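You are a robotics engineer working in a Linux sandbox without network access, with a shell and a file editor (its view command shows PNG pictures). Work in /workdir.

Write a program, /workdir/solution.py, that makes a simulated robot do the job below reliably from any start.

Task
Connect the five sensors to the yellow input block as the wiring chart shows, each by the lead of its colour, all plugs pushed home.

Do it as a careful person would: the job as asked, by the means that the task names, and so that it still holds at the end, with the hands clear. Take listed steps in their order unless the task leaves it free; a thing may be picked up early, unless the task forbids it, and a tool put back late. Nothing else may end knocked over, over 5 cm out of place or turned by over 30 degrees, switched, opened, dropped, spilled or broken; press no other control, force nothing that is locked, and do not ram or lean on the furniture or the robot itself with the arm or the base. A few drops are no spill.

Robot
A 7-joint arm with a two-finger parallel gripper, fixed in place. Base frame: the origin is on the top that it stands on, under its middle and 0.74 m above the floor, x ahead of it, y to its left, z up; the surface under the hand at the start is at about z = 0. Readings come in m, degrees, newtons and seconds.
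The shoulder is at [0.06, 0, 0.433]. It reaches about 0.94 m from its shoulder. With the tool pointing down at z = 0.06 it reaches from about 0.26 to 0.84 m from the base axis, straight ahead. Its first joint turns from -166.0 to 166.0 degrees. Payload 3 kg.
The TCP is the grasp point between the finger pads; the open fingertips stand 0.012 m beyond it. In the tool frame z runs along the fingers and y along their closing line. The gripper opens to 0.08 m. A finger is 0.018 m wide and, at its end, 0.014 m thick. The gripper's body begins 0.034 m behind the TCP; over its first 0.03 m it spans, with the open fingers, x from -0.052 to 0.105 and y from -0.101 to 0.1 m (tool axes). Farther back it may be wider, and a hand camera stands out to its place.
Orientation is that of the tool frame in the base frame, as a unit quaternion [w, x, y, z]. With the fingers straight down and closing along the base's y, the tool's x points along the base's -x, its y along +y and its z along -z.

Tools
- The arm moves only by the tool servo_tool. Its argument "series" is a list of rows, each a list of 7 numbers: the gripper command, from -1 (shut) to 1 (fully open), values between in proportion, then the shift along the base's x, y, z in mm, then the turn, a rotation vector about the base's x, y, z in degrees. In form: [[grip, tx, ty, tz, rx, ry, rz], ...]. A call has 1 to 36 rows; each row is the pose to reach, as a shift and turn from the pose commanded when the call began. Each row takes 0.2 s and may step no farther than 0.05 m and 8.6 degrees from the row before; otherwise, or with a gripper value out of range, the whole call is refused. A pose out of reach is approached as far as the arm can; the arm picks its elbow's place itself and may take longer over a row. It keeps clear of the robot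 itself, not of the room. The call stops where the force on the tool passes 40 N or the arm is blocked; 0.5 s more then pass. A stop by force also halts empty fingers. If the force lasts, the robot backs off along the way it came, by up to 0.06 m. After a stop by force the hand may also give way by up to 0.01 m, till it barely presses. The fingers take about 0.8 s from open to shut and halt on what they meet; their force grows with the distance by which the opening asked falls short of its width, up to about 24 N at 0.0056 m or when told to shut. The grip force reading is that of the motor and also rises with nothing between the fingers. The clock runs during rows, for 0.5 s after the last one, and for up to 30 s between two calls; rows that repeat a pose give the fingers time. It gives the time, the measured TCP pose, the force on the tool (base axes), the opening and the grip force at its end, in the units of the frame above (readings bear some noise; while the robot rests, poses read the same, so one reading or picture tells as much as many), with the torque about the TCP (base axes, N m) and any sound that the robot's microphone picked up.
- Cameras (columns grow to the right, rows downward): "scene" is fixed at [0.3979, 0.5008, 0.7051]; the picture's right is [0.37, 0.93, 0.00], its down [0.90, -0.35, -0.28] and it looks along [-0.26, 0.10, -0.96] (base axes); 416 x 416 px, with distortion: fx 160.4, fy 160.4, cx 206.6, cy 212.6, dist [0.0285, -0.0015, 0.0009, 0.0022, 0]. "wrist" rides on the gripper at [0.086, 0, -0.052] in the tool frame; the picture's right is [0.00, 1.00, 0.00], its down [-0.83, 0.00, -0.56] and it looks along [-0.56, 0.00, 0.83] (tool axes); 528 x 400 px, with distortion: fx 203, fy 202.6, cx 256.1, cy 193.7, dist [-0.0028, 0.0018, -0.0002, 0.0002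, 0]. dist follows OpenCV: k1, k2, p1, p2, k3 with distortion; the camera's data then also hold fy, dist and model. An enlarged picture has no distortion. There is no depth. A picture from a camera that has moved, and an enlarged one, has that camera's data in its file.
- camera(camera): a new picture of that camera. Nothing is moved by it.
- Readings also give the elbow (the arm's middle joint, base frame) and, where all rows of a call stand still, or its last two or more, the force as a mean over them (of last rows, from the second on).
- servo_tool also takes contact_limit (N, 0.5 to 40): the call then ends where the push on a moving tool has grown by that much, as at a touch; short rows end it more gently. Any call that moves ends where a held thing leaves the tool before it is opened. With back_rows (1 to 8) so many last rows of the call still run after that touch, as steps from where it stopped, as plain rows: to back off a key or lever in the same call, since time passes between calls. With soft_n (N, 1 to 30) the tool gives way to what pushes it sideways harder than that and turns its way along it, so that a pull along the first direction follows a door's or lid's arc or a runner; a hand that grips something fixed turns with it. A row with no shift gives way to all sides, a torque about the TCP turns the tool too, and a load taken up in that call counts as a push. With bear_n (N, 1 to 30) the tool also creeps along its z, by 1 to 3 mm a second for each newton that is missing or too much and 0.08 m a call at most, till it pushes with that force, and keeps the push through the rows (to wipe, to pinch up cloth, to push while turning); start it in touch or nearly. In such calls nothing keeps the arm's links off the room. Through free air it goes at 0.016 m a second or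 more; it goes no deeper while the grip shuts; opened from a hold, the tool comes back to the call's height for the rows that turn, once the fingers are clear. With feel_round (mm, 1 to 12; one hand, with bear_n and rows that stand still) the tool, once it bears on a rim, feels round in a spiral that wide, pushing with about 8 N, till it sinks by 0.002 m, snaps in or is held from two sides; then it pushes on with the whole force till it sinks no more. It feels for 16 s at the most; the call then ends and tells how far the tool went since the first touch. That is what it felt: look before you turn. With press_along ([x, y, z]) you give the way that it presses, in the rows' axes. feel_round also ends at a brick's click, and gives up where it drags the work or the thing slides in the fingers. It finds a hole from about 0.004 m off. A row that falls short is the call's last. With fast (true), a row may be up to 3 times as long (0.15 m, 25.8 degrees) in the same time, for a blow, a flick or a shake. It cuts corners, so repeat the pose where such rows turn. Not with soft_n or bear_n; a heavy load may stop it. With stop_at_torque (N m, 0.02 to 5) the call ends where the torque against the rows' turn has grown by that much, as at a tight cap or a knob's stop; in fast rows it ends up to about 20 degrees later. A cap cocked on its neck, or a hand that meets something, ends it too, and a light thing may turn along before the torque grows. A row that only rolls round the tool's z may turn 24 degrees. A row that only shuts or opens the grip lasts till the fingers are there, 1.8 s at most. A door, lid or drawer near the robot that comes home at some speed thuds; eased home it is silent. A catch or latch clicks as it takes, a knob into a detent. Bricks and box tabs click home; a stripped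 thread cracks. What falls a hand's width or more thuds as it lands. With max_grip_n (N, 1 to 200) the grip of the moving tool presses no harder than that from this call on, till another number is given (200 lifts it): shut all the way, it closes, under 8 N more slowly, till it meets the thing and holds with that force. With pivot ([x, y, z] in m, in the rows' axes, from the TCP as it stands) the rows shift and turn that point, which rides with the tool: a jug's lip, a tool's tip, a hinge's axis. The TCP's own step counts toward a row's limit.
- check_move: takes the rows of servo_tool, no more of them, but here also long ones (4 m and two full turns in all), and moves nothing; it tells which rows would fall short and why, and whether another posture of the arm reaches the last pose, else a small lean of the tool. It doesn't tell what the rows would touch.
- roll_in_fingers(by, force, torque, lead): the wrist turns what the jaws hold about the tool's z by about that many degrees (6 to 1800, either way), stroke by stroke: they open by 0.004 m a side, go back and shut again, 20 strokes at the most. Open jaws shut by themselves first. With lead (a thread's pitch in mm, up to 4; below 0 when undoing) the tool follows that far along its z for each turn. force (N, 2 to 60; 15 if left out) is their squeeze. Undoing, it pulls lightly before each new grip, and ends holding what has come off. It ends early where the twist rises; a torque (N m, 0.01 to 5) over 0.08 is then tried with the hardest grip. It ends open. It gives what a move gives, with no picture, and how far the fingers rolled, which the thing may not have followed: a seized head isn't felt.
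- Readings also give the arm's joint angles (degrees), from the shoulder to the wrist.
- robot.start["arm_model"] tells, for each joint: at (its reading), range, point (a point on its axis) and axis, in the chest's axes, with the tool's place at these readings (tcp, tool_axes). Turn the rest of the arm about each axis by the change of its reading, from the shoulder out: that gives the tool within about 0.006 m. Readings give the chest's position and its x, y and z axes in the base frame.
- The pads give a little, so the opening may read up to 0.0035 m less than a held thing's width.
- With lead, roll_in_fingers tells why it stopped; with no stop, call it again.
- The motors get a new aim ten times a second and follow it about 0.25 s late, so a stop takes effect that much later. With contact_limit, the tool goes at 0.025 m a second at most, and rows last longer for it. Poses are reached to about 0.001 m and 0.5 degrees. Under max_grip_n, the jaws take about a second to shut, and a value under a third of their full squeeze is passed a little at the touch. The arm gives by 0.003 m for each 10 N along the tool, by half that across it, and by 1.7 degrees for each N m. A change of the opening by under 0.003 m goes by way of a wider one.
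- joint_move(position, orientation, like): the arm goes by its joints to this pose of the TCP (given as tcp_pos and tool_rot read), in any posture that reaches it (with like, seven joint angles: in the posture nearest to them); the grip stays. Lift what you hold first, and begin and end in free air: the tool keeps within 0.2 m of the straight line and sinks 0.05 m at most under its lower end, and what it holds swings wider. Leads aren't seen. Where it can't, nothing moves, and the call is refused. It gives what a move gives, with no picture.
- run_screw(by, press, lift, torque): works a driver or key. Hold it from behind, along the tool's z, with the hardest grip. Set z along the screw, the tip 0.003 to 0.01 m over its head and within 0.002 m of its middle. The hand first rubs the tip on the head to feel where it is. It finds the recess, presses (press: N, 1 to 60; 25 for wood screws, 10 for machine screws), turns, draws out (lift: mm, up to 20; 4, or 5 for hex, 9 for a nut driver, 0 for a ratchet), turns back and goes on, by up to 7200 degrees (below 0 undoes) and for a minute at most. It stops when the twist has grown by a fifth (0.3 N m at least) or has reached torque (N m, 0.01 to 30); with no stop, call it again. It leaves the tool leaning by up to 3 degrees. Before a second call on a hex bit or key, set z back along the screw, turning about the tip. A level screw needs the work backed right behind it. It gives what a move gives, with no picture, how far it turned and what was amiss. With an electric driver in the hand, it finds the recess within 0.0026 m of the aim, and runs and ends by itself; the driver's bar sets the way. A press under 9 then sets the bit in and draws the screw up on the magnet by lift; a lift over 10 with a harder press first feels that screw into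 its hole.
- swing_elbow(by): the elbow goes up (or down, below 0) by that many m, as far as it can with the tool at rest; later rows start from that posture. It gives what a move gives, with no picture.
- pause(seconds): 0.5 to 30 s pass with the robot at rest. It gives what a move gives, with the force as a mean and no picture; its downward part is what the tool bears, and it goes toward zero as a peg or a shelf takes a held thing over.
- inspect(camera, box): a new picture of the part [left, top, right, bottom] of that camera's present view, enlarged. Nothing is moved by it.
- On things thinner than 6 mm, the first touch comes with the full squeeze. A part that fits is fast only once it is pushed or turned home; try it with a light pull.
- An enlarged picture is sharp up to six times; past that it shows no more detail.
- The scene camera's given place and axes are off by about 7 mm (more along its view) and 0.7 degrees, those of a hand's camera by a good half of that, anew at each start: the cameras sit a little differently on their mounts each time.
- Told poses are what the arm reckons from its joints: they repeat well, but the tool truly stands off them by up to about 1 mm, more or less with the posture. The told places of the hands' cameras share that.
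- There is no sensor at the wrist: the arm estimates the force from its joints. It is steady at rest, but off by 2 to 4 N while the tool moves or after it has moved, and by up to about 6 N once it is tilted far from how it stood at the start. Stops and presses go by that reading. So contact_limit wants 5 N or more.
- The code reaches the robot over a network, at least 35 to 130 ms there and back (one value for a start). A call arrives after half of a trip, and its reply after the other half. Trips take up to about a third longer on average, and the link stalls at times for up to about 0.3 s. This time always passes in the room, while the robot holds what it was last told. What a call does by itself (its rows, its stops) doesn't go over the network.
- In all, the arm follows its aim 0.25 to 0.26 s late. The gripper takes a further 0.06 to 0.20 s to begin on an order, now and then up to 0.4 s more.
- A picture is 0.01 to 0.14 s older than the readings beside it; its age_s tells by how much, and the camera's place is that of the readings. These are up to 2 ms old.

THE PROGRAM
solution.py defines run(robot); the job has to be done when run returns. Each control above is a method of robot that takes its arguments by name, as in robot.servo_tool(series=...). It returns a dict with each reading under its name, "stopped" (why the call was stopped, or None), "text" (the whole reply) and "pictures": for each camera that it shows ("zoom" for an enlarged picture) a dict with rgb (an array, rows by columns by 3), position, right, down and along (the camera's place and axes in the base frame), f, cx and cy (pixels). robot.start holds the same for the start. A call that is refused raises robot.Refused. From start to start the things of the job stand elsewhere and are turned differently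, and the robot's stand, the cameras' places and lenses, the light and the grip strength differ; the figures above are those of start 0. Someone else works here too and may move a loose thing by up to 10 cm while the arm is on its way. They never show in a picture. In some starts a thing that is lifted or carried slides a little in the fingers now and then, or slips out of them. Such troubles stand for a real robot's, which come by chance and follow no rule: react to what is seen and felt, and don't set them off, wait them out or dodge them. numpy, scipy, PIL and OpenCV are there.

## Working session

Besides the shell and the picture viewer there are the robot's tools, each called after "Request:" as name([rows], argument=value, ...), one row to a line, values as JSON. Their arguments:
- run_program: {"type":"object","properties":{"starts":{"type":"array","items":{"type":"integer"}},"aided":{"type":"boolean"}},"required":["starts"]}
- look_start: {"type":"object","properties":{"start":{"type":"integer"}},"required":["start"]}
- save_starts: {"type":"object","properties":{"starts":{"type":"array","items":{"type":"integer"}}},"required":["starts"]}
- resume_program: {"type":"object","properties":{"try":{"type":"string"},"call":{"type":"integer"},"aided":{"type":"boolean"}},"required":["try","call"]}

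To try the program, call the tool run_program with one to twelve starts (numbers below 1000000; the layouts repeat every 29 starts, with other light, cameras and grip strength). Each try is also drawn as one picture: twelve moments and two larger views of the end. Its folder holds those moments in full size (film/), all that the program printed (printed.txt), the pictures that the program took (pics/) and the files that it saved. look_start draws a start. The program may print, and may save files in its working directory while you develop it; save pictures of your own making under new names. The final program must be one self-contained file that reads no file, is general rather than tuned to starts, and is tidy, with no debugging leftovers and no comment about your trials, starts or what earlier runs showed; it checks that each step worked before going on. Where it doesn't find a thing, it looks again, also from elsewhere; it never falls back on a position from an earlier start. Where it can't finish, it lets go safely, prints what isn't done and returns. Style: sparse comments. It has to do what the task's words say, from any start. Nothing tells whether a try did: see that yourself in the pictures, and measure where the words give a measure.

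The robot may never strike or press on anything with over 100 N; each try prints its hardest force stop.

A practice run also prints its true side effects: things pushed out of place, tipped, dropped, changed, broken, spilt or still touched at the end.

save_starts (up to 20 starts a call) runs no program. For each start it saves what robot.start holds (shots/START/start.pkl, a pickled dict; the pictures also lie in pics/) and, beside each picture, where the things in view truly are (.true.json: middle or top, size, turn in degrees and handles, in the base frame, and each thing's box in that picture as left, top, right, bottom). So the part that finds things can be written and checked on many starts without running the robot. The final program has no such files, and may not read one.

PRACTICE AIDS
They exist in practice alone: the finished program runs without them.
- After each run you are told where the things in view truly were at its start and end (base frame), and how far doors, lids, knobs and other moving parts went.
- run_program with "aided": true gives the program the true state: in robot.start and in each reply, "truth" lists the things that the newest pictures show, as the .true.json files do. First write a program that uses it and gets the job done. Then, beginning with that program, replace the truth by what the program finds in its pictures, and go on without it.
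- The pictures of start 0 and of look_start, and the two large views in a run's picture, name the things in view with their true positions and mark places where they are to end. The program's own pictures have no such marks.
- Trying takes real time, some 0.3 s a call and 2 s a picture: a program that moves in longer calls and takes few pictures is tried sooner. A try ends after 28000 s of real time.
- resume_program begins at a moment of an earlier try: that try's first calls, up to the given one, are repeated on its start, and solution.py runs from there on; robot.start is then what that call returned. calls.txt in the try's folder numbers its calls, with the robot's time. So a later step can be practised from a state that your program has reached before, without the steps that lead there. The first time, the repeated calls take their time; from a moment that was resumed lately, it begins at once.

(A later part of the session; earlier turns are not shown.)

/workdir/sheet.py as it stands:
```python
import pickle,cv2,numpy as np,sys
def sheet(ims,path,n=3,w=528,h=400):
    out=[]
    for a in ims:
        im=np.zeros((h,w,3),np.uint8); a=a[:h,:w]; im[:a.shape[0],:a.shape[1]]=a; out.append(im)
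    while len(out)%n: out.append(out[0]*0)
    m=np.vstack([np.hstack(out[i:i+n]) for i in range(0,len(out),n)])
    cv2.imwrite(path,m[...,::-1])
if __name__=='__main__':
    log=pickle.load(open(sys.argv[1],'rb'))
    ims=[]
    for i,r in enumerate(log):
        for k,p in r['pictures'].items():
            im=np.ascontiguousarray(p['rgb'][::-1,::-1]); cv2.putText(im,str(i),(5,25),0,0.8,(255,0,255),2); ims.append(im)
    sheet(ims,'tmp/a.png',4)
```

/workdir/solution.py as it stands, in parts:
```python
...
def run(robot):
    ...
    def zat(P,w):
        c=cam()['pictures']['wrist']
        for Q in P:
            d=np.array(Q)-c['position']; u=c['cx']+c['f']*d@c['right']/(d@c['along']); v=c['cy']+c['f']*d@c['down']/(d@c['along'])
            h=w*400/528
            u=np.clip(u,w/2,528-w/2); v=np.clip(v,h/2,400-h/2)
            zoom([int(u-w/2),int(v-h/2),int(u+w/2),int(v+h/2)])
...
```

View /workdir/tmp/a.png

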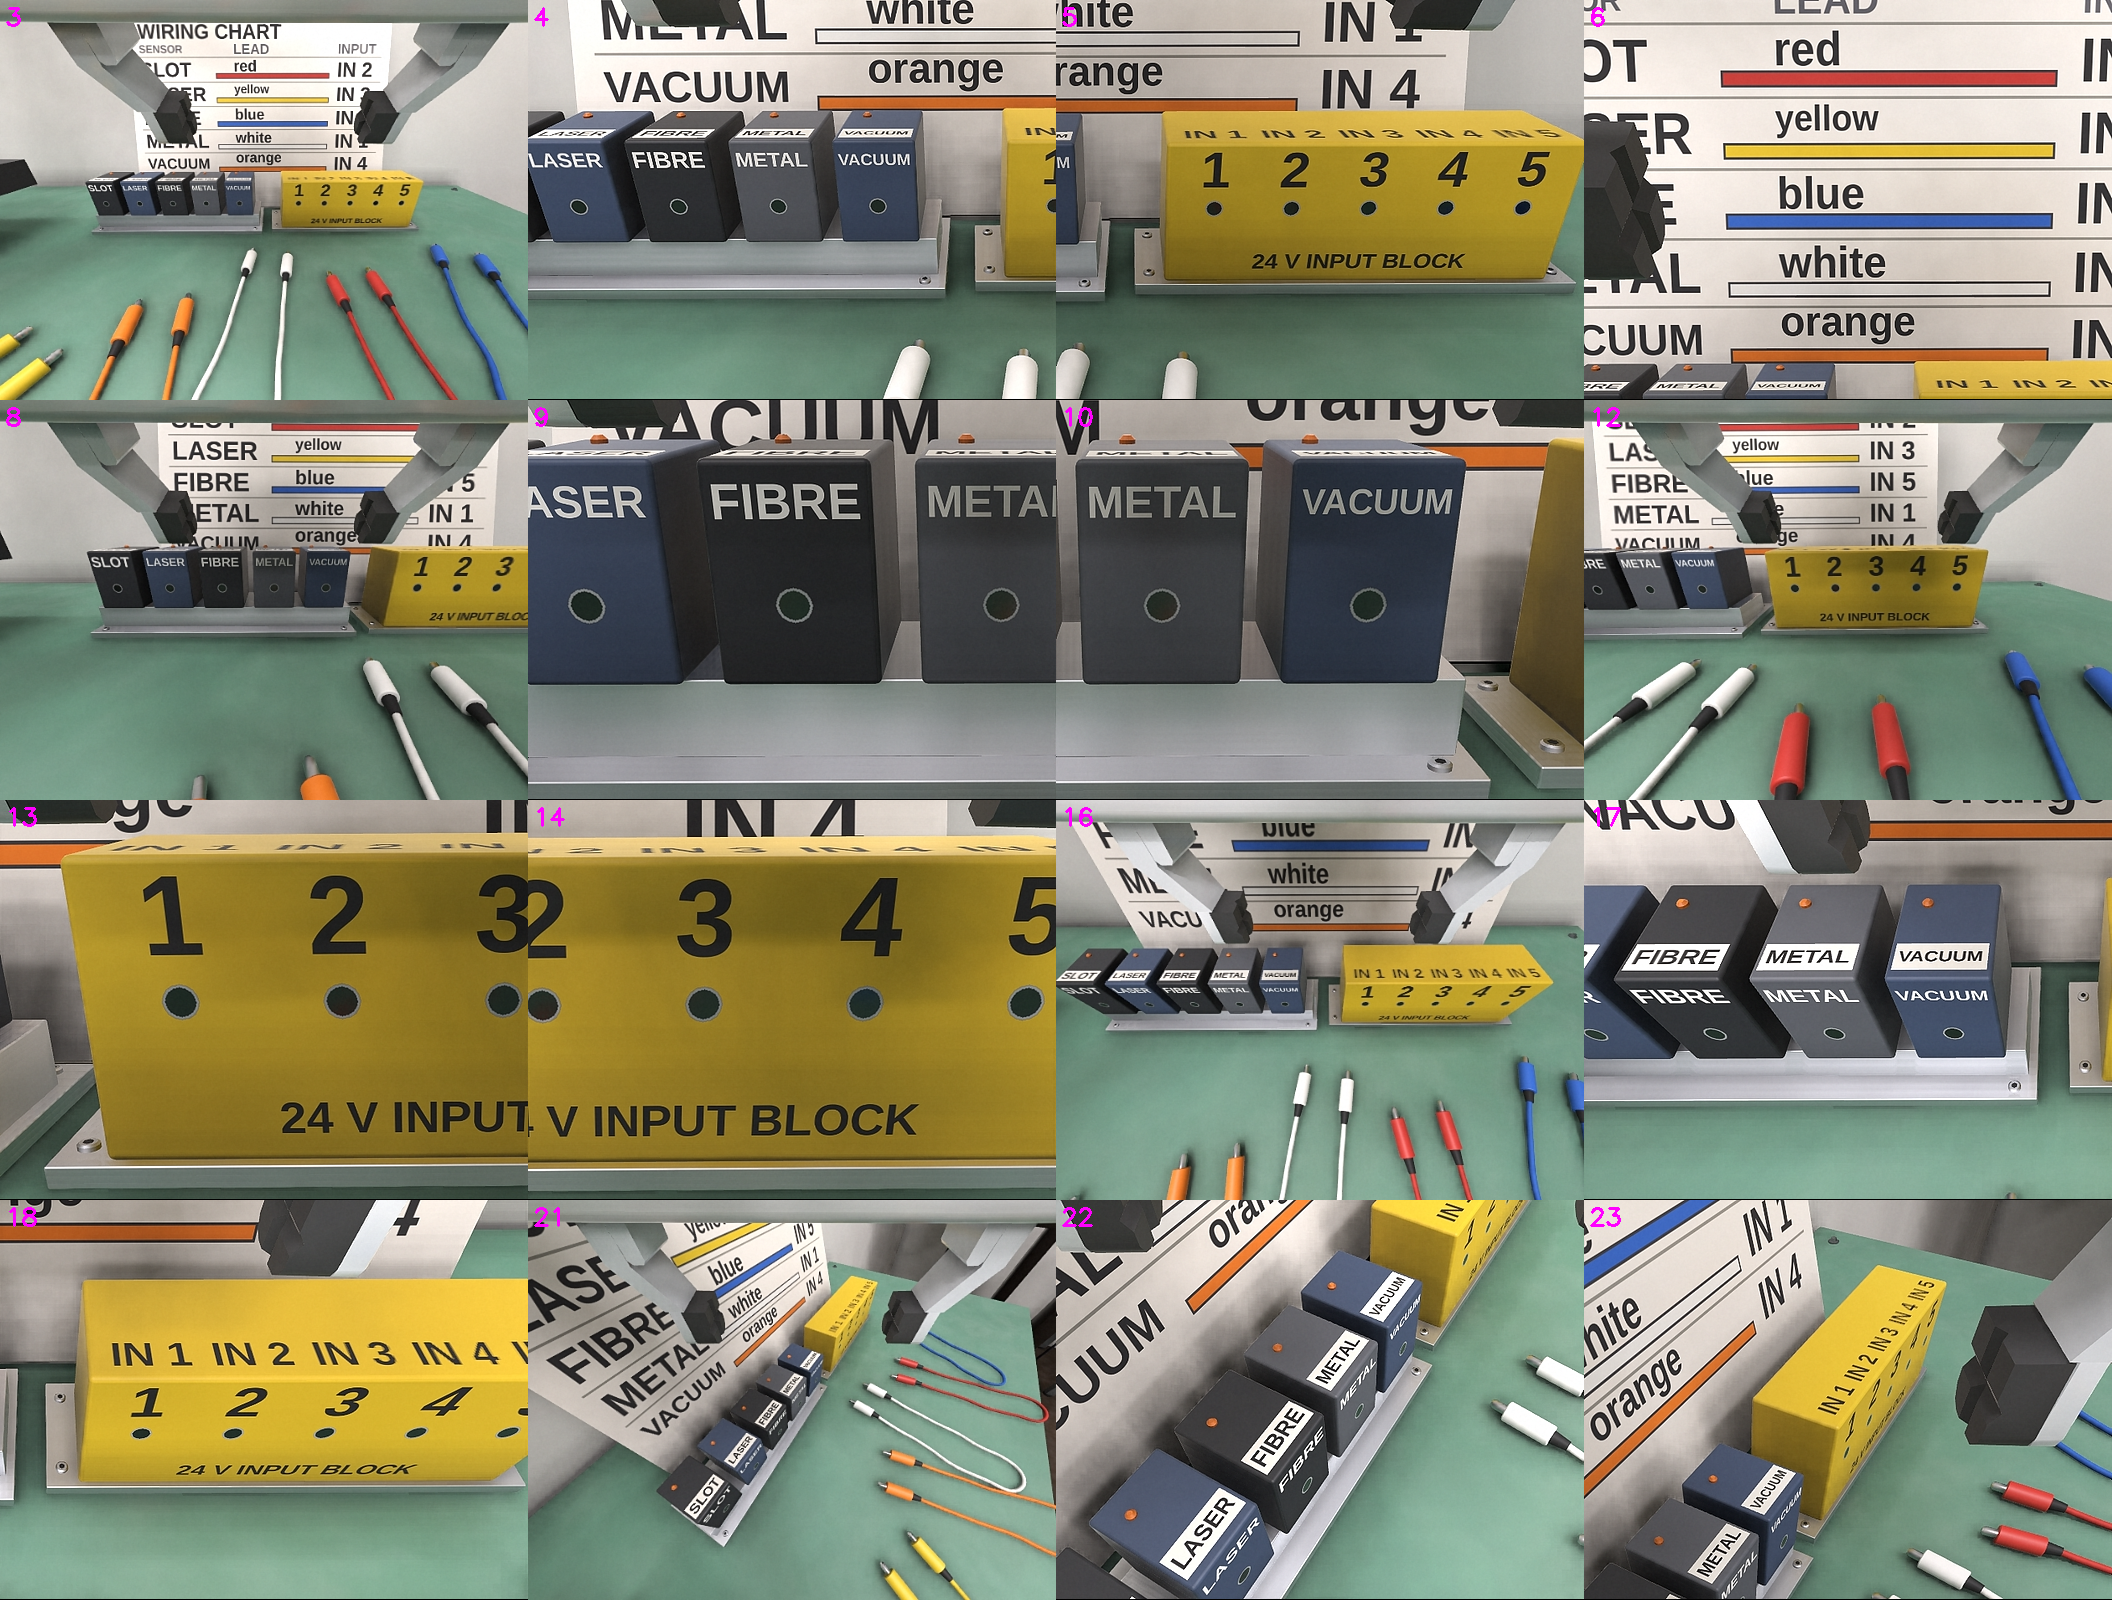

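```bash
cd /workdir; cat > tri.py <<'EOF'
import pickle,numpy as np,cv2
log=pickle.load(open('runs/005_start5/log.pkl','rb'))
def pic(i): return list(log[i]['pictures'].values())[0]
order=[i for i,r in enumerate(log) if r['pictures']]
def ray(i,X,Y):
    k=order.index(i); x=X-528*(k%4); y=Y-400*(k//4)
    p=pic(i); h,w=p['rgb'].shape[:2]; u=w-1-x; v=h-1-y
    d=p['along']+p['right']*(u-p['cx'])/p['f']+p['down']*(v-p['cy'])/p['f']
    return p['position'],d/np.linalg.norm(d)
def tri(*obs):
    A=np.zeros((3,3));b=np.zeros(3)
    R=[ray(*o) for o in obs]
    for o,d in R:
        M=np.eye(3)-np.outer(d,d);A+=M;b+=M@o
    X=np.linalg.solve(A,b)
    return np.round(X*1000,1),[round(np.linalg.norm(np.cross(X-o,d))*1000,2) for o,d in R]
print('laser',tri((4,578,206),(9,586,606),(17,1598,1033),(22,1244,1575)))
print('fibre',tri((4,678,206),(9,793,605),(17,1714,1033),(22,1307,1485)))
print('metal',tri((4,778,205),(9,1000,605),(10,1161,605),(17,1834,1033),(22,1358,1410)))
print('vac',tri((4,877,205),(10,1368,605),(17,1953,1033)))
print('in1',tri((5,1214,208),(13,180,1001),(18,141,1433)))
print('in2',tri((5,1291,208),(13,342,1001),(18,232,1433)))
print('in3',tri((5,1368,208),(14,703,1003),(18,324,1433)))
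print('in4',tri((5,1445,208),(14,864,1003),(18,415,1432)))
print('in5',tri((5,1522,207),(14,1024,1002),(18,508,1432)))
print('block TL front',tri((5,1166,148),(13,61,860),(18,76,1381)))
print('block BL front',tri((5,1166,278),(13,108,1158),(18,82,1480)))
print('block TL back',tri((5,1164,112),(18,84,1280)))
print('plate FL top',tri((5,1135,284),(13,45,1166),(18,47,1486)))
print('vac TR front',tri((4,917,145),(10,1466,462),(17,2001,981)))
print('vac BR front',tri((4,913,241),(10,1437,682),(17,1987,1056)))
print('rail plate FR top',tri((4,945,289),(10,1490,780),(17,2038,1099)))
print('led vac',tri((4,866,115),(17,1927,902),(22,1331,1286)))
print('orange bar L',tri((4,819,97),(6,1732,349),(16,1238,924)))
print('red bar L',tri((6,1722,71),(8,277,425)))
print('blue bar L',tri((6,1727,215),(8,272,487),(16,1232,841)))
print('blue bar R',tri((6,2052,214),(12,1859,486),(16,1429,841)))
EOF
python3 tri.py
```

```text
laser (array([290.7, 198.7,  44.5]), [np.float64(0.64), np.float64(0.59), np.float64(1.01), np.float64(1.68)])
fibre (array([335.9, 198.5,  44.6]), [np.float64(0.45), np.float64(0.75), np.float64(0.65), np.float64(1.52)])
metal (array([381.4, 198.8,  44.4]), [np.float64(0.74), np.float64(0.51), np.float64(0.56), np.float64(0.31), np.float64(1.39)])
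vac (array([426.8, 198.5,  44.9]), [np.float64(0.54), np.float64(0.67), np.float64(0.2)])
in1 (array([507. , 198.8,  44.9]), [np.float64(0.21), np.float64(0.18), np.float64(0.23)])
in2 (array([542.1, 199. ,  44.6]), [np.float64(0.26), np.float64(0.16), np.float64(0.12)])
in3 (array([576.9, 198.5,  44.9]), [np.float64(0.16), np.float64(0.08), np.float64(0.17)])
in4 (array([612.2, 199.1,  44.5]), [np.float64(0.09), np.float64(0.06), np.float64(0.11)])
in5 (array([647. , 198.8,  44.9]), [np.float64(0.26), np.float64(0.3), np.float64(0.32)])
block TL front (array([483.4, 201.4,  73.4]), [np.float64(1.24), np.float64(1.65), np.float64(2.42)])
block BL front (array([486.1, 199.4,   7.2]), [np.float64(0.5), np.float64(0.87), np.float64(0.86)])
block TL back (array([485.9, 250.6,  75.1]), [np.float64(0.01), np.float64(0.01)])
plate FL top (array([471.1, 197.9,   5.2]), [np.float64(0.29), np.float64(0.05), np.float64(0.32)])
vac TR front (array([446.3, 200.4,  73.6]), [np.float64(0.86), np.float64(1.2), np.float64(1.53)])
vac BR front (array([441.1, 196.5,  28.4]), [np.float64(1.13), np.float64(2.76), np.float64(3.85)])
rail plate FR top (array([457. , 191.5,   4.8]), [np.float64(0.44), np.float64(0.08), np.float64(0.37)])
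led vac (array([417.9, 235.3,  76. ]), [np.float64(0.44), np.float64(0.78), np.float64(1.15)])
orange bar L (array([381.1, 279.6,  76.1]), [np.float64(4.35), np.float64(3.92), np.float64(8.25)])
red bar L (array([385.5, 331.2, 210.1]), [np.float64(3.38), np.float64(3.38)])
blue bar L (array([381.2, 317.7, 141.1]), [np.float64(0.79), np.float64(0.84), np.float64(0.12)])
blue bar R (array([565.8, 317.4, 141.2]), [np.float64(0.91), np.float64(0.6), np.float64(0.61)])
```

```bash
cd /workdir; cat > explib.py <<'EOF'
import numpy as np, pickle, time
from scipy.spatial.transform import Rotation as Rot

def rot_of(r):
    w,x,y,z = r['tool_rot']
    return Rot.from_quat([x,y,z,w])

def pose(yaw, tilt=0):
    return Rot.from_euler('z', yaw, degrees=True)*Rot.from_euler('y', -tilt, degrees=True)*Rot.from_quat([0,1,0,0])
def G(w): return w/0.04-1
class X:
    def __init__(s,robot):
        s.r=robot; s.p=np.array(robot.start['tcp_pos']); s.R=rot_of(robot.start); s.g=1; s.log=[]
    def show(s,r,tag=''):
        extra=[l for l in r['text'].split('\n') if not l.startswith(('time','tcp_pos','tool_rot','contact_f','wrist_t','opening','grip_f','joint','elbow','chest'))]
        print(len(s.log),tag,r['time'],np.round(np.array(r['tcp_pos'])*1000,1),'F',r['contact_force'],'T',r['wrist_torque'],'o',r['opening'],r['grip_force'],r['joint angles'],extra)
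        s.log.append(r)
    def go(s,p=None,R=None,g=None,step=0.04,hold=0,**kw):
        p=s.p if p is None else np.array(p); R=s.R if R is None else R
        if g is not None: s.g=g
        d=np.array(p)-s.p; rv=(R*s.R.inv()).as_rotvec(degrees=True)
        n=int(max(1,np.ceil(np.linalg.norm(d)/step),np.ceil(np.linalg.norm(rv)/8)))
        rows=[[s.g,*(d*1000*k/n),*(rv*k/n)] for k in range(1,n+1)]
        rows+=[rows[-1]]*hold
        rows=[[float(v) for v in r] for r in rows]
        r=s.r.servo_tool(series=rows,**kw)
        s.p=np.array(p); s.R=R
        if r['stopped'] or 'bear_n' in kw: s.p=np.array(r['tcp_pos'])
        s.show(r,'go')
        return r
    def zoom(s,box):
        r=s.r.inspect(camera='wrist',box=box); s.log.append(r); return r
    def cam(s,c='wrist'):
        r=s.r.camera(camera=c); s.log.append(r); return r
    def zat(s,Q,w,cam='wrist'):
        c=s.cam(cam)['pictures'][cam]
        H,W=c['rgb'].shape[:2]
        d=np.array(Q)-c['position']; u=c['cx']+c['f']*d@c['right']/(d@c['along']); v=c['cy']+c['f']*d@c['down']/(d@c['along'])
        h=w*H/W
        u=np.clip(u,w/2,W-w/2); v=np.clip(v,h/2,H-h/2)
        r=s.r.inspect(camera=cam,box=[int(u-w/2),int(v-h/2),int(u+w/2),int(v+h/2)]); s.log.append(r)
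    def save(s): pickle.dump(s.log,open('log.pkl','wb'))
EOF
cat explib.py - > solution.py <<'EOF'
def run(robot):
    x=X(robot)
    x.go([0.45,0.05,0.36],pose(30))
    x.go([0.53,0.088,0.15],pose(97))
    x.zat(x.p,176)
    x.go(g=G(0.03))
    x.zat(x.p,132)
    x.go(g=-1)
    x.zat(x.p,88)
    x.go([0.53,0.088,0.04],g=G(0.03))
    x.go([0.53,0.088,0.014],step=0.01)
    x.zat(x.p,132)
    x.go(g=-1)
    x.zat(x.p,132)
    x.go([0.53,0.088,0.06],step=0.02)
    x.go([0.542,0.155,0.053],pose(90),step=0.02)
    x.zat(x.p,100)
    x.zat(x.p,60,'scene')
    x.save()
EOF
```

```text
(no output)
```

Request:
run_program(starts=[5], aided=true)

```text
start 5: the program ran to its end; ended at 15 s after 23 calls; force stops 0; side effects: red lead a is still touched; picture: runs/006_start5/film.png
truly, at the start (base frame, m): red lead middle [0.562, -0.023, 0.002]; red plug middle [0.53, 0.088, 0.006], turned 7.0 degrees; red plug middle [0.572, 0.093, 0.006], turned 2.0 degrees; yellow lead middle [0.246, -0.081, 0.002]; yellow plug middle [0.271, 0.031, 0.006], turned -23.0 degrees; yellow plug middle [0.31, 0.015, 0.006], turned -23.0 degrees; blue lead middle [0.64, 0.023, 0.002]; blue plug middle [0.664, 0.137, 0.006], turned -24.0 degrees; blue plug middle [0.702, 0.12, 0.006], turned -24.0 degrees; white lead middle [0.448, 0.012, 0.002]; white plug middle [0.443, 0.128, 0.006], turned -8.0 degrees; white plug middle [0.485, 0.122, 0.006], turned -8.0 degrees; orange lead middle [0.393, -0.054, 0.002]; orange plug middle [0.354, 0.055, 0.006], turned 9.0 degrees; orange plug middle [0.395, 0.061, 0.006], turned 9.0 degrees; wiring chart middle [0.45, 0.332, 0.145], turned 0.0 degrees
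truly, at the end (base frame, m): red lead middle [0.535, 0.032, 0.014]; red plug middle [0.542, 0.155, 0.045], turned 0.0 degrees; red plug middle [0.586, 0.121, 0.006], turned -6.0 degrees; yellow lead middle [0.246, -0.081, 0.002]; blue lead middle [0.64, 0.023, 0.002]; blue plug middle [0.664, 0.137, 0.006], turned -24.0 degrees; blue plug middle [0.702, 0.12, 0.006], turned -24.0 degrees; white lead middle [0.448, 0.012, 0.002]; white plug middle [0.443, 0.128, 0.006], turned -8.0 degrees; white plug middle [0.485, 0.122, 0.006], turned -8.0 degrees; orange lead middle [0.393, -0.054, 0.002]; orange plug middle [0.354, 0.055, 0.006], turned 9.0 degrees; orange plug middle [0.395, 0.061, 0.006], turned 9.0 degrees; wiring chart middle [0.45, 0.332, 0.145], turned 0.0 degrees
0 go 2.5 [450.6  50.9 359.7] F [0.0, 0.9, 0.0] T [-0.2, -0.08, 0.05] o 0.0801 0.1 [28.2, -22.8, -21.1, 152.4, -10.8, 49.3, -14.2] []
1 go 5.6 [530.   87.7 150.1] F [-0.7, 1.0, 0.0] T [-0.11, -0.05, -0.12] o 0.0801 0.0 [29.1, 22.7, -15.6, 139.8, 18.1, 19.3, -99.2] []
4 go 6.9 [530.   87.8 150.1] F [-0.8, 1.1, 0.5] T [-0.14, -0.07, -0.1] o 0.0301 0.0 [29.1, 22.7, -15.6, 139.8, 18.0, 19.3, -99.2] ['mean force: [-0.86, 1.1, 0.39]']
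7 go 8.2 [530.   87.8 150. ] F [-0.9, 1.1, 0.6] T [-0.14, -0.07, -0.1] o 0.0 29.7 [29.1, 22.7, -15.6, 139.8, 18.0, 19.3, -99.2] ['mean force: [-0.9, 1.12, 0.57]']
10 go 9.5 [530.3  87.4  40.1] F [-1.0, -0.5, 0.5] T [-0.11, -0.17, 0.14] o 0.0301 0.1 [20.3, 40.9, -5.2, 132.3, 25.3, 7.8, -105.4] []
11 go 10.7 [530.2  88.2  14.2] F [-0.8, 0.1, 0.8] T [-0.15, -0.18, 0.07] o 0.0301 0.0 [18.6, 45.3, -3.4, 130.0, 25.3, 5.5, -105.8] []
14 go 11.8 [530.1  88.2  14.3] F [-0.5, 0.0, 1.3] T [-0.12, -0.12, 0.06] o 0.0105 39.1 [18.6, 45.2, -3.4, 130.0, 25.3, 5.4, -105.8] ['mean force: [-0.49, 0.01, 1.14]']
17 go 13.1 [529.7  87.6  59.7] F [-0.5, -0.4, -1.6] T [0.0, -0.01, 0.04] o 0.0105 39.1 [21.1, 37.5, -6.3, 134.2, 23.6, 9.4, -104.0] []
18 go 14.5 [541.9 154.7  53.3] F [-0.8, -0.7, -1.0] T [-0.02, -0.14, 0.06] o 0.0105 38.4 [31.2, 40.8, -9.0, 128.3, 27.4, 12.4, -92.5] []
```

```bash
cd /workdir; python3 sheet.py runs/006_start5/log.pkl; python3 -c "
import pickle
log=pickle.load(open('runs/006_start5/log.pkl','rb'))
for t in log[-4]['truth']: print(t)
"
```

```text
{'name': 'red lead', 'centre': [0.535, 0.03, 0.014], 'corners': [[0.542, 0.133, 0.045], [0.488, -0.033, 0.005], [0.518, -0.043, 0.002], [0.582, 0.097, 0.006]], 'top_z': 0.045}
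{'name': 'red plug', 'centre': [0.541, 0.155, 0.045], 'size': [0.012, 0.012, 0.048], 'yaw': 0.0, 'tilt': 90, 'foot_top_z': [0.039, 0.051]}
{'name': 'red plug', 'centre': [0.584, 0.118, 0.006], 'size': [0.012, 0.012, 0.048], 'yaw': -4.0, 'tilt': 90, 'foot_top_z': [-0.001, 0.013]}
{'name': 'yellow lead', 'centre': [0.246, -0.081, 0.002], 'corners': [[0.263, 0.011, 0.006], [0.203, -0.144, 0.0], [0.232, -0.158, -0.002], [0.301, -0.005, 0.006]], 'top_z': 0.006}
{'name': 'blue lead', 'centre': [0.64, 0.023, 0.002], 'corners': [[0.655, 0.117, 0.006], [0.596, -0.04, 0.002], [0.626, -0.051, 0.002], [0.693, 0.1, 0.006]], 'top_z': 0.006}
{'name': 'blue plug', 'centre': [0.664, 0.137, 0.006], 'size': [0.012, 0.012, 0.048], 'yaw': -24.0, 'tilt': 90, 'foot_top_z': [0.0, 0.012]}
{'name': 'blue plug', 'centre': [0.702, 0.12, 0.006], 'size': [0.012, 0.012, 0.048], 'yaw': -24.0, 'tilt': 90, 'foot_top_z': [0.0, 0.012]}
{'name': 'white lead', 'centre': [0.448, 0.012, 0.002], 'corners': [[0.44, 0.106, 0.006], [0.423, -0.064, 0.002], [0.452, -0.071, 0.002], [0.482, 0.1, 0.006]], 'top_z': 0.006}
{'name': 'white plug', 'centre': [0.443, 0.128, 0.006], 'size': [0.012, 0.012, 0.048], 'yaw': -8.0, 'tilt': 90, 'foot_top_z': [0.0, 0.012]}
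{'name': 'white plug', 'centre': [0.485, 0.122, 0.006], 'size': [0.012, 0.012, 0.048], 'yaw': -8.0, 'tilt': 90, 'foot_top_z': [0.0, 0.012]}
{'name': 'orange lead', 'centre': [0.393, -0.054, 0.002], 'corners': [[0.399, 0.04, 0.006], [0.357, 0.033, 0.006], [0.39, -0.129, 0.002], [0.422, -0.126, 0.002]], 'top_z': 0.006}
{'name': 'wiring chart', 'centre': [0.45, 0.332, 0.145], 'size': [0.42, 0.116, 0.29], 'yaw': 0.0, 'tilt': 0, 'foot_top_z': [0.0, 0.29]}
```

View /workdir/tmp/a.png

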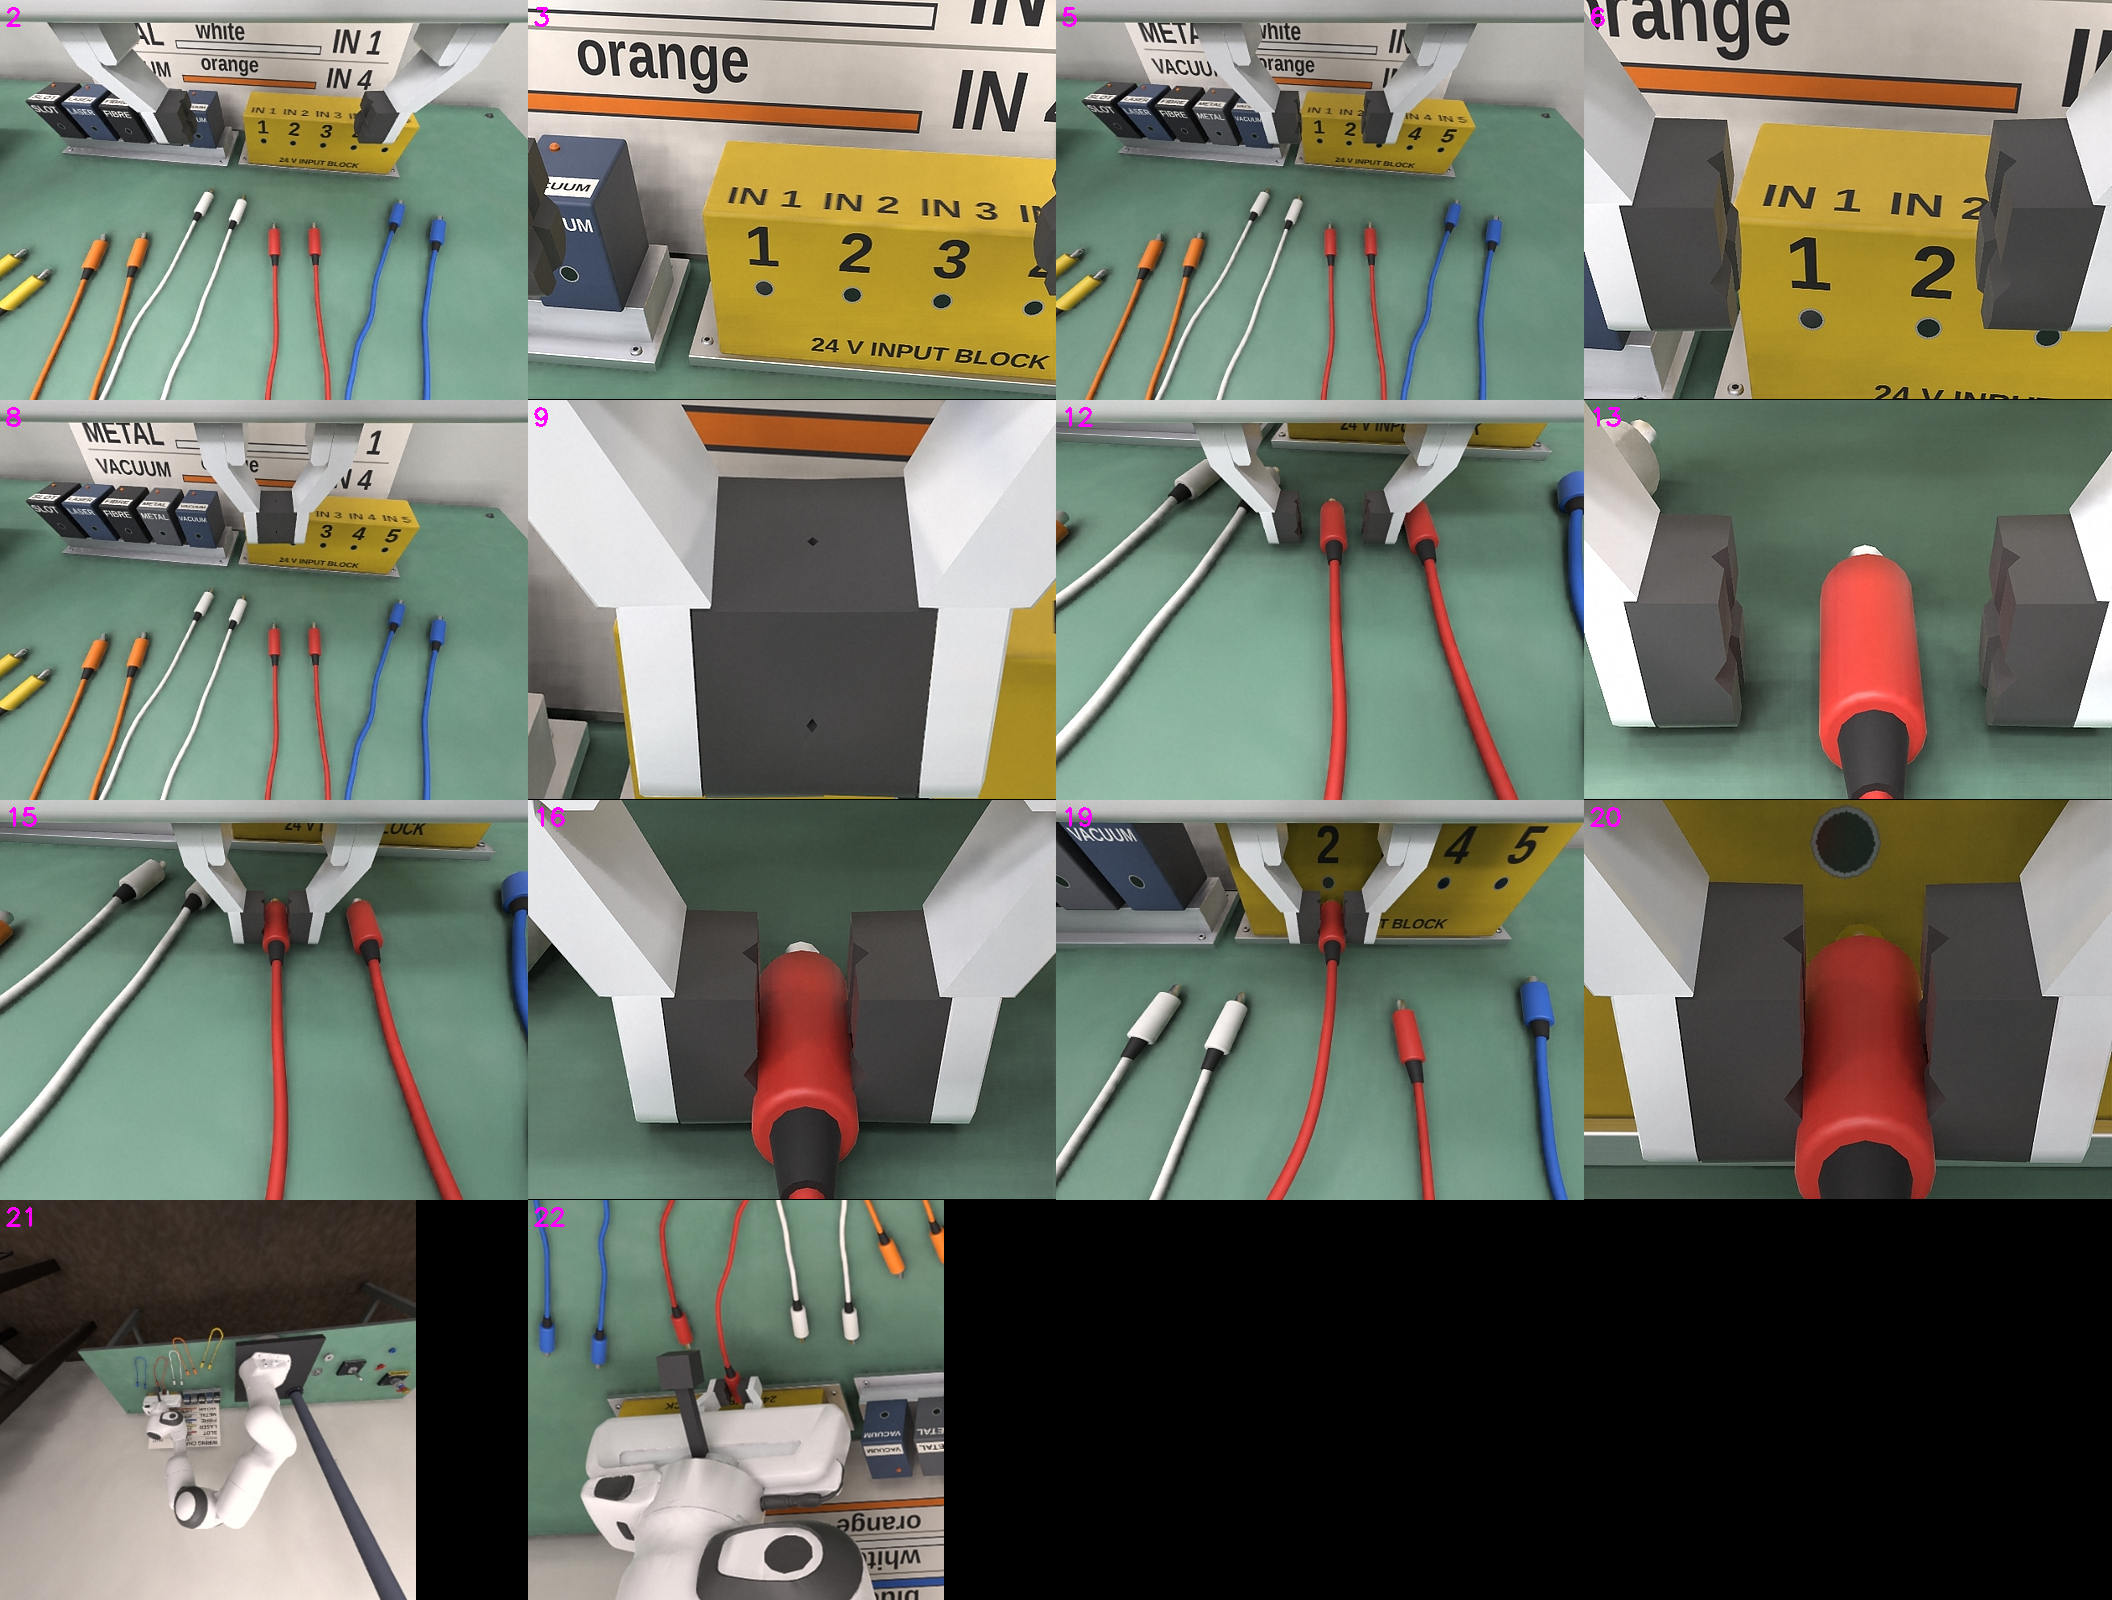

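```bash
cd /workdir; cat explib.py - > solution.py <<'EOF'
def run(robot):
    x=X(robot); x.g=-1
    x.p=np.array([0.542,0.155,0.053]); x.R=pose(90)
    x.go(x.p+[0,0.012,0],step=0.005)
    x.zat(x.p,100)
    for k in range(14):
        r=x.go(x.p+[0,0.0015,0],hold=2)
        if k in (4,8,13): x.zat(x.p,100)
        if r['stopped']: break
    x.zat(x.p,40,'scene')
    x.go(g=G(0.022))
    x.zat(x.p,100)
    x.go(x.p+[0,0,0.04])
    x.zat([0.542,0.18,0.045],100)
    x.save()
EOF
```

```text
(no output)
```

Request:
resume_program(try="006_start5", call=19, aided=true)

```text
start 5: the program ran to its end; ended at 36 s after 31 calls; force stops 0; side effects: none; picture: runs/007_start5/film.png
truly, at the start (base frame, m): red lead middle [0.562, -0.023, 0.002]; red plug middle [0.53, 0.088, 0.006], turned 7.0 degrees; red plug middle [0.572, 0.093, 0.006], turned 2.0 degrees; yellow lead middle [0.246, -0.081, 0.002]; yellow plug middle [0.271, 0.031, 0.006], turned -23.0 degrees; yellow plug middle [0.31, 0.015, 0.006], turned -23.0 degrees; blue lead middle [0.64, 0.023, 0.002]; blue plug middle [0.664, 0.137, 0.006], turned -24.0 degrees; blue plug middle [0.702, 0.12, 0.006], turned -24.0 degrees; white lead middle [0.448, 0.012, 0.002]; white plug middle [0.443, 0.128, 0.006], turned -8.0 degrees; white plug middle [0.485, 0.122, 0.006], turned -8.0 degrees; orange lead middle [0.393, -0.054, 0.002]; orange plug middle [0.354, 0.055, 0.006], turned 9.0 degrees; orange plug middle [0.395, 0.061, 0.006], turned 9.0 degrees; wiring chart middle [0.45, 0.332, 0.145], turned 0.0 degrees
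truly, at the end (base frame, m): red lead middle [0.535, 0.06, 0.013]; red plug middle [0.54, 0.185, 0.045], turned 0.0 degrees; red plug middle [0.601, 0.143, 0.006], turned -15.0 degrees; yellow lead middle [0.246, -0.081, 0.002]; blue lead middle [0.64, 0.023, 0.002]; blue plug middle [0.664, 0.137, 0.006], turned -24.0 degrees; blue plug middle [0.702, 0.12, 0.006], turned -24.0 degrees; white lead middle [0.448, 0.012, 0.002]; white plug middle [0.443, 0.128, 0.006], turned -8.0 degrees; white plug middle [0.485, 0.122, 0.006], turned -8.0 degrees; orange lead middle [0.393, -0.054, 0.002]; wiring chart middle [0.45, 0.332, 0.145], turned 0.0 degrees
.6  52.7] F [-0.2, -0.6, 0.2] T [0.06, -0.13, 0.09] o 0.0105 39.0 [32.7, 41.3, -9.1, 127.3, 27.0, 13.0, -90.6] ['mean force: [0.0, -0.41, 0.25]']
5 go 19.2 [542.6 171.6  52.5] F [-0.2, -0.8, -0.1] T [0.06, -0.14, 0.05] o 0.0105 39.4 [32.9, 41.4, -9.1, 127.1, 27.0, 13.1, -90.4] ['mean force: [-0.41, -0.93, -0.08]']
6 go 20.4 [542.5 173.   52.8] F [-1.0, -1.1, -0.5] T [0.1, -0.21, -0.03] o 0.0105 39.0 [33.1, 41.4, -9.2, 127.0, 27.0, 13.2, -90.2] ['mean force: [-0.96, -0.94, -0.61]']
7 go 21.6 [542.6 174.   52.8] F [-0.5, -1.6, -1.0] T [0.13, -0.19, 0.0] o 0.0105 39.1 [33.2, 41.5, -9.2, 126.9, 26.9, 13.2, -90.1] ['mean force: [-0.63, -1.55, -0.93]']
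10 go 22.9 [541.6 175.6  52.8] F [-0.1, -1.0, -0.7] T [0.13, -0.07, 0.03] o 0.0105 38.9 [33.4, 41.4, -9.2, 127.0, 26.9, 13.2, -89.9] ['mean force: [-0.09, -1.11, -0.75]']
11 go 24.1 [542.1 177.3  52.6] F [-0.4, -3.2, -0.2] T [0.18, -0.02, 0.03] o 0.0105 38.8 [33.6, 41.5, -9.2, 126.8, 26.9, 13.3, -89.6] ['mean force: [-0.48, -3.08, -0.15]']
12 go 25.2 [542.  177.5  52.6] F [-1.0, -4.7, 0.2] T [0.21, -0.03, 0.03] o 0.0105 39.0 [33.7, 41.5, -9.3, 126.8, 26.8, 13.3, -89.6] ['mean force: [-0.87, -4.66, 0.29]']
13 go 26.5 [540.6 179.1  53.2] F [-3.7, -6.4, 1.3] T [0.09, 0.03, 0.14] o 0.0105 39.3 [33.9, 41.4, -9.3, 126.9, 26.8, 13.5, -89.4] ['mean force: [-3.85, -6.35, 1.1]']
16 go 27.9 [540.6 179.9  52.9] F [-3.6, -7.2, 1.6] T [0.08, -0.01, 0.14] o 0.0105 38.8 [34.0, 41.4, -9.3, 126.8, 26.7, 13.5, -89.3] ['mean force: [-3.66, -7.21, 1.66]']
17 go 29.0 [540.6 180.8  52.9] F [-4.0, -9.2, 1.4] T [0.03, -0.03, 0.16] o 0.0105 39.2 [34.2, 41.5, -9.4, 126.8, 26.7, 13.6, -89.1] ['mean force: [-4.01, -9.08, 1.48]']
18 go 30.2 [540.6 181.2  53.1] F [-4.4, -10.2, 1.6] T [0.01, -0.03, 0.19] o 0.0105 39.2 [34.3, 41.5, -9.4, 126.7, 26.7, 13.6, -89.0] ['mean force: [-4.45, -10.15, 1.61]']
19 go 31.3 [540.5 183.2  53.2] F [-5.4, -9.5, 1.4] T [0.06, -0.05, 0.16] o 0.0105 38.8 [34.5, 41.5, -9.5, 126.6, 26.6, 13.7, -88.8] ['mean force: [-5.32, -9.6, 1.37]']
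20 go 32.5 [540.8 184.6  53. ] F [-5.7, -9.1, 1.0] T [0.03, -0.08, 0.16] o 0.0105 39.3 [34.7, 41.6, -9.5, 126.5, 26.6, 13.8, -88.6] ['mean force: [-5.68, -9.23, 0.99]', 'heard: snap']
25 go 34.6 [540.8 184.7  53. ] F [-0.4, -1.0, -1.2] T [0.02, -0.07, 0.09] o 0.0224 0.1 [34.6, 41.5, -9.5, 126.5, 26.5, 13.8, -88.6] ['mean force: [-0.5, -1.55, -1.53]']
28 go 35.5 [541.8 187.2  92.8] F [-0.2, -0.6, -0.4] T [0.08, -0.06, -0.04] o 0.0224 0.1 [37.2, 35.5, -12.5, 129.1, 24.1, 17.5, -86.2] []
```

```bash
cd /workdir; python3 sheet.py runs/007_start5/log.pkl; cat runs/007_start5/printed.txt | head -8;  python3 -c "
import pickle
log=pickle.load(open('runs/007_start5/log.pkl','rb'))
print(log[20].keys(), log[20]['text'])
"
```

```text
0 go 15.6 [542.  166.6  52.9] F [-1.7, -0.5, 0.7] T [0.09, -0.3, 0.01] o 0.0105 39.0 [32.5, 41.2, -9.1, 127.5, 27.1, 12.9, -91.0] []
3 go 16.9 [542.3 168.5  52.7] F [0.0, 0.0, 0.3] T [-0.02, -0.12, 0.03] o 0.0105 39.1 [32.6, 41.3, -9.1, 127.3, 27.1, 12.9, -90.8] ['mean force: [-0.27, 0.05, 0.37]']
4 go 18.1 [542.3 169.6  52.7] F [-0.2, -0.6, 0.2] T [0.06, -0.13, 0.09] o 0.0105 39.0 [32.7, 41.3, -9.1, 127.3, 27.0, 13.0, -90.6] ['mean force: [0.0, -0.41, 0.25]']
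5 go 19.2 [542.6 171.6  52.5] F [-0.2, -0.8, -0.1] T [0.06, -0.14, 0.05] o 0.0105 39.4 [32.9, 41.4, -9.1, 127.1, 27.0, 13.1, -90.4] ['mean force: [-0.41, -0.93, -0.08]']
6 go 20.4 [542.5 173.   52.8] F [-1.0, -1.1, -0.5] T [0.1, -0.21, -0.03] o 0.0105 39.0 [33.1, 41.4, -9.2, 127.0, 27.0, 13.2, -90.2] ['mean force: [-0.96, -0.94, -0.61]']
7 go 21.6 [542.6 174.   52.8] F [-0.5, -1.6, -1.0] T [0.13, -0.19, 0.0] o 0.0105 39.1 [33.2, 41.5, -9.2, 126.9, 26.9, 13.2, -90.1] ['mean force: [-0.63, -1.55, -0.93]']
10 go 22.9 [541.6 175.6  52.8] F [-0.1, -1.0, -0.7] T [0.13, -0.07, 0.03] o 0.0105 38.9 [33.4, 41.4, -9.2, 127.0, 26.9, 13.2, -89.9] ['mean force: [-0.09, -1.11, -0.75]']
11 go 24.1 [542.1 177.3  52.6] F [-0.4, -3.2, -0.2] T [0.18, -0.02, 0.03] o 0.0105 38.8 [33.6, 41.5, -9.2, 126.8, 26.9, 13.3, -89.6] ['mean force: [-0.48, -3.08, -0.15]']
dict_keys(['stopped', 'text', 'time', 'tcp_pos', 'tool_rot', 'contact_force', 'mean force', 'wrist_torque', 'opening', 'grip_force', 'joint angles', 'elbow', "joints allow a turn about the tool's z of", 'chest position', 'chest axes', 'heard', 'truth', 'pictures']) time: 32.5
tcp_pos: [0.5408, 0.1846, 0.053]
tool_rot: [0.001, 0.708, -0.706, 0.001]
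contact_force: [-5.7, -9.1, 1.0]
mean force: [-5.68, -9.23, 0.99]
wrist_torque: [0.03, -0.08, 0.16]
opening: 0.0105
grip_force: 39.3
joint angles: [34.7, 41.6, -9.5, 126.5, 26.6, 13.8, -88.6]
elbow: [0.2898, 0.1429, 0.616]
joints allow a turn about the tool's z of: [230.0, -180.0]
chest position: [0.0, -0.0001, 0.4328]
chest axes: [[1.0, 0.0, 0.0], [0.0, 1.0, 0.0], [0.0, 0.0, 1.0]]
heard: snap
```

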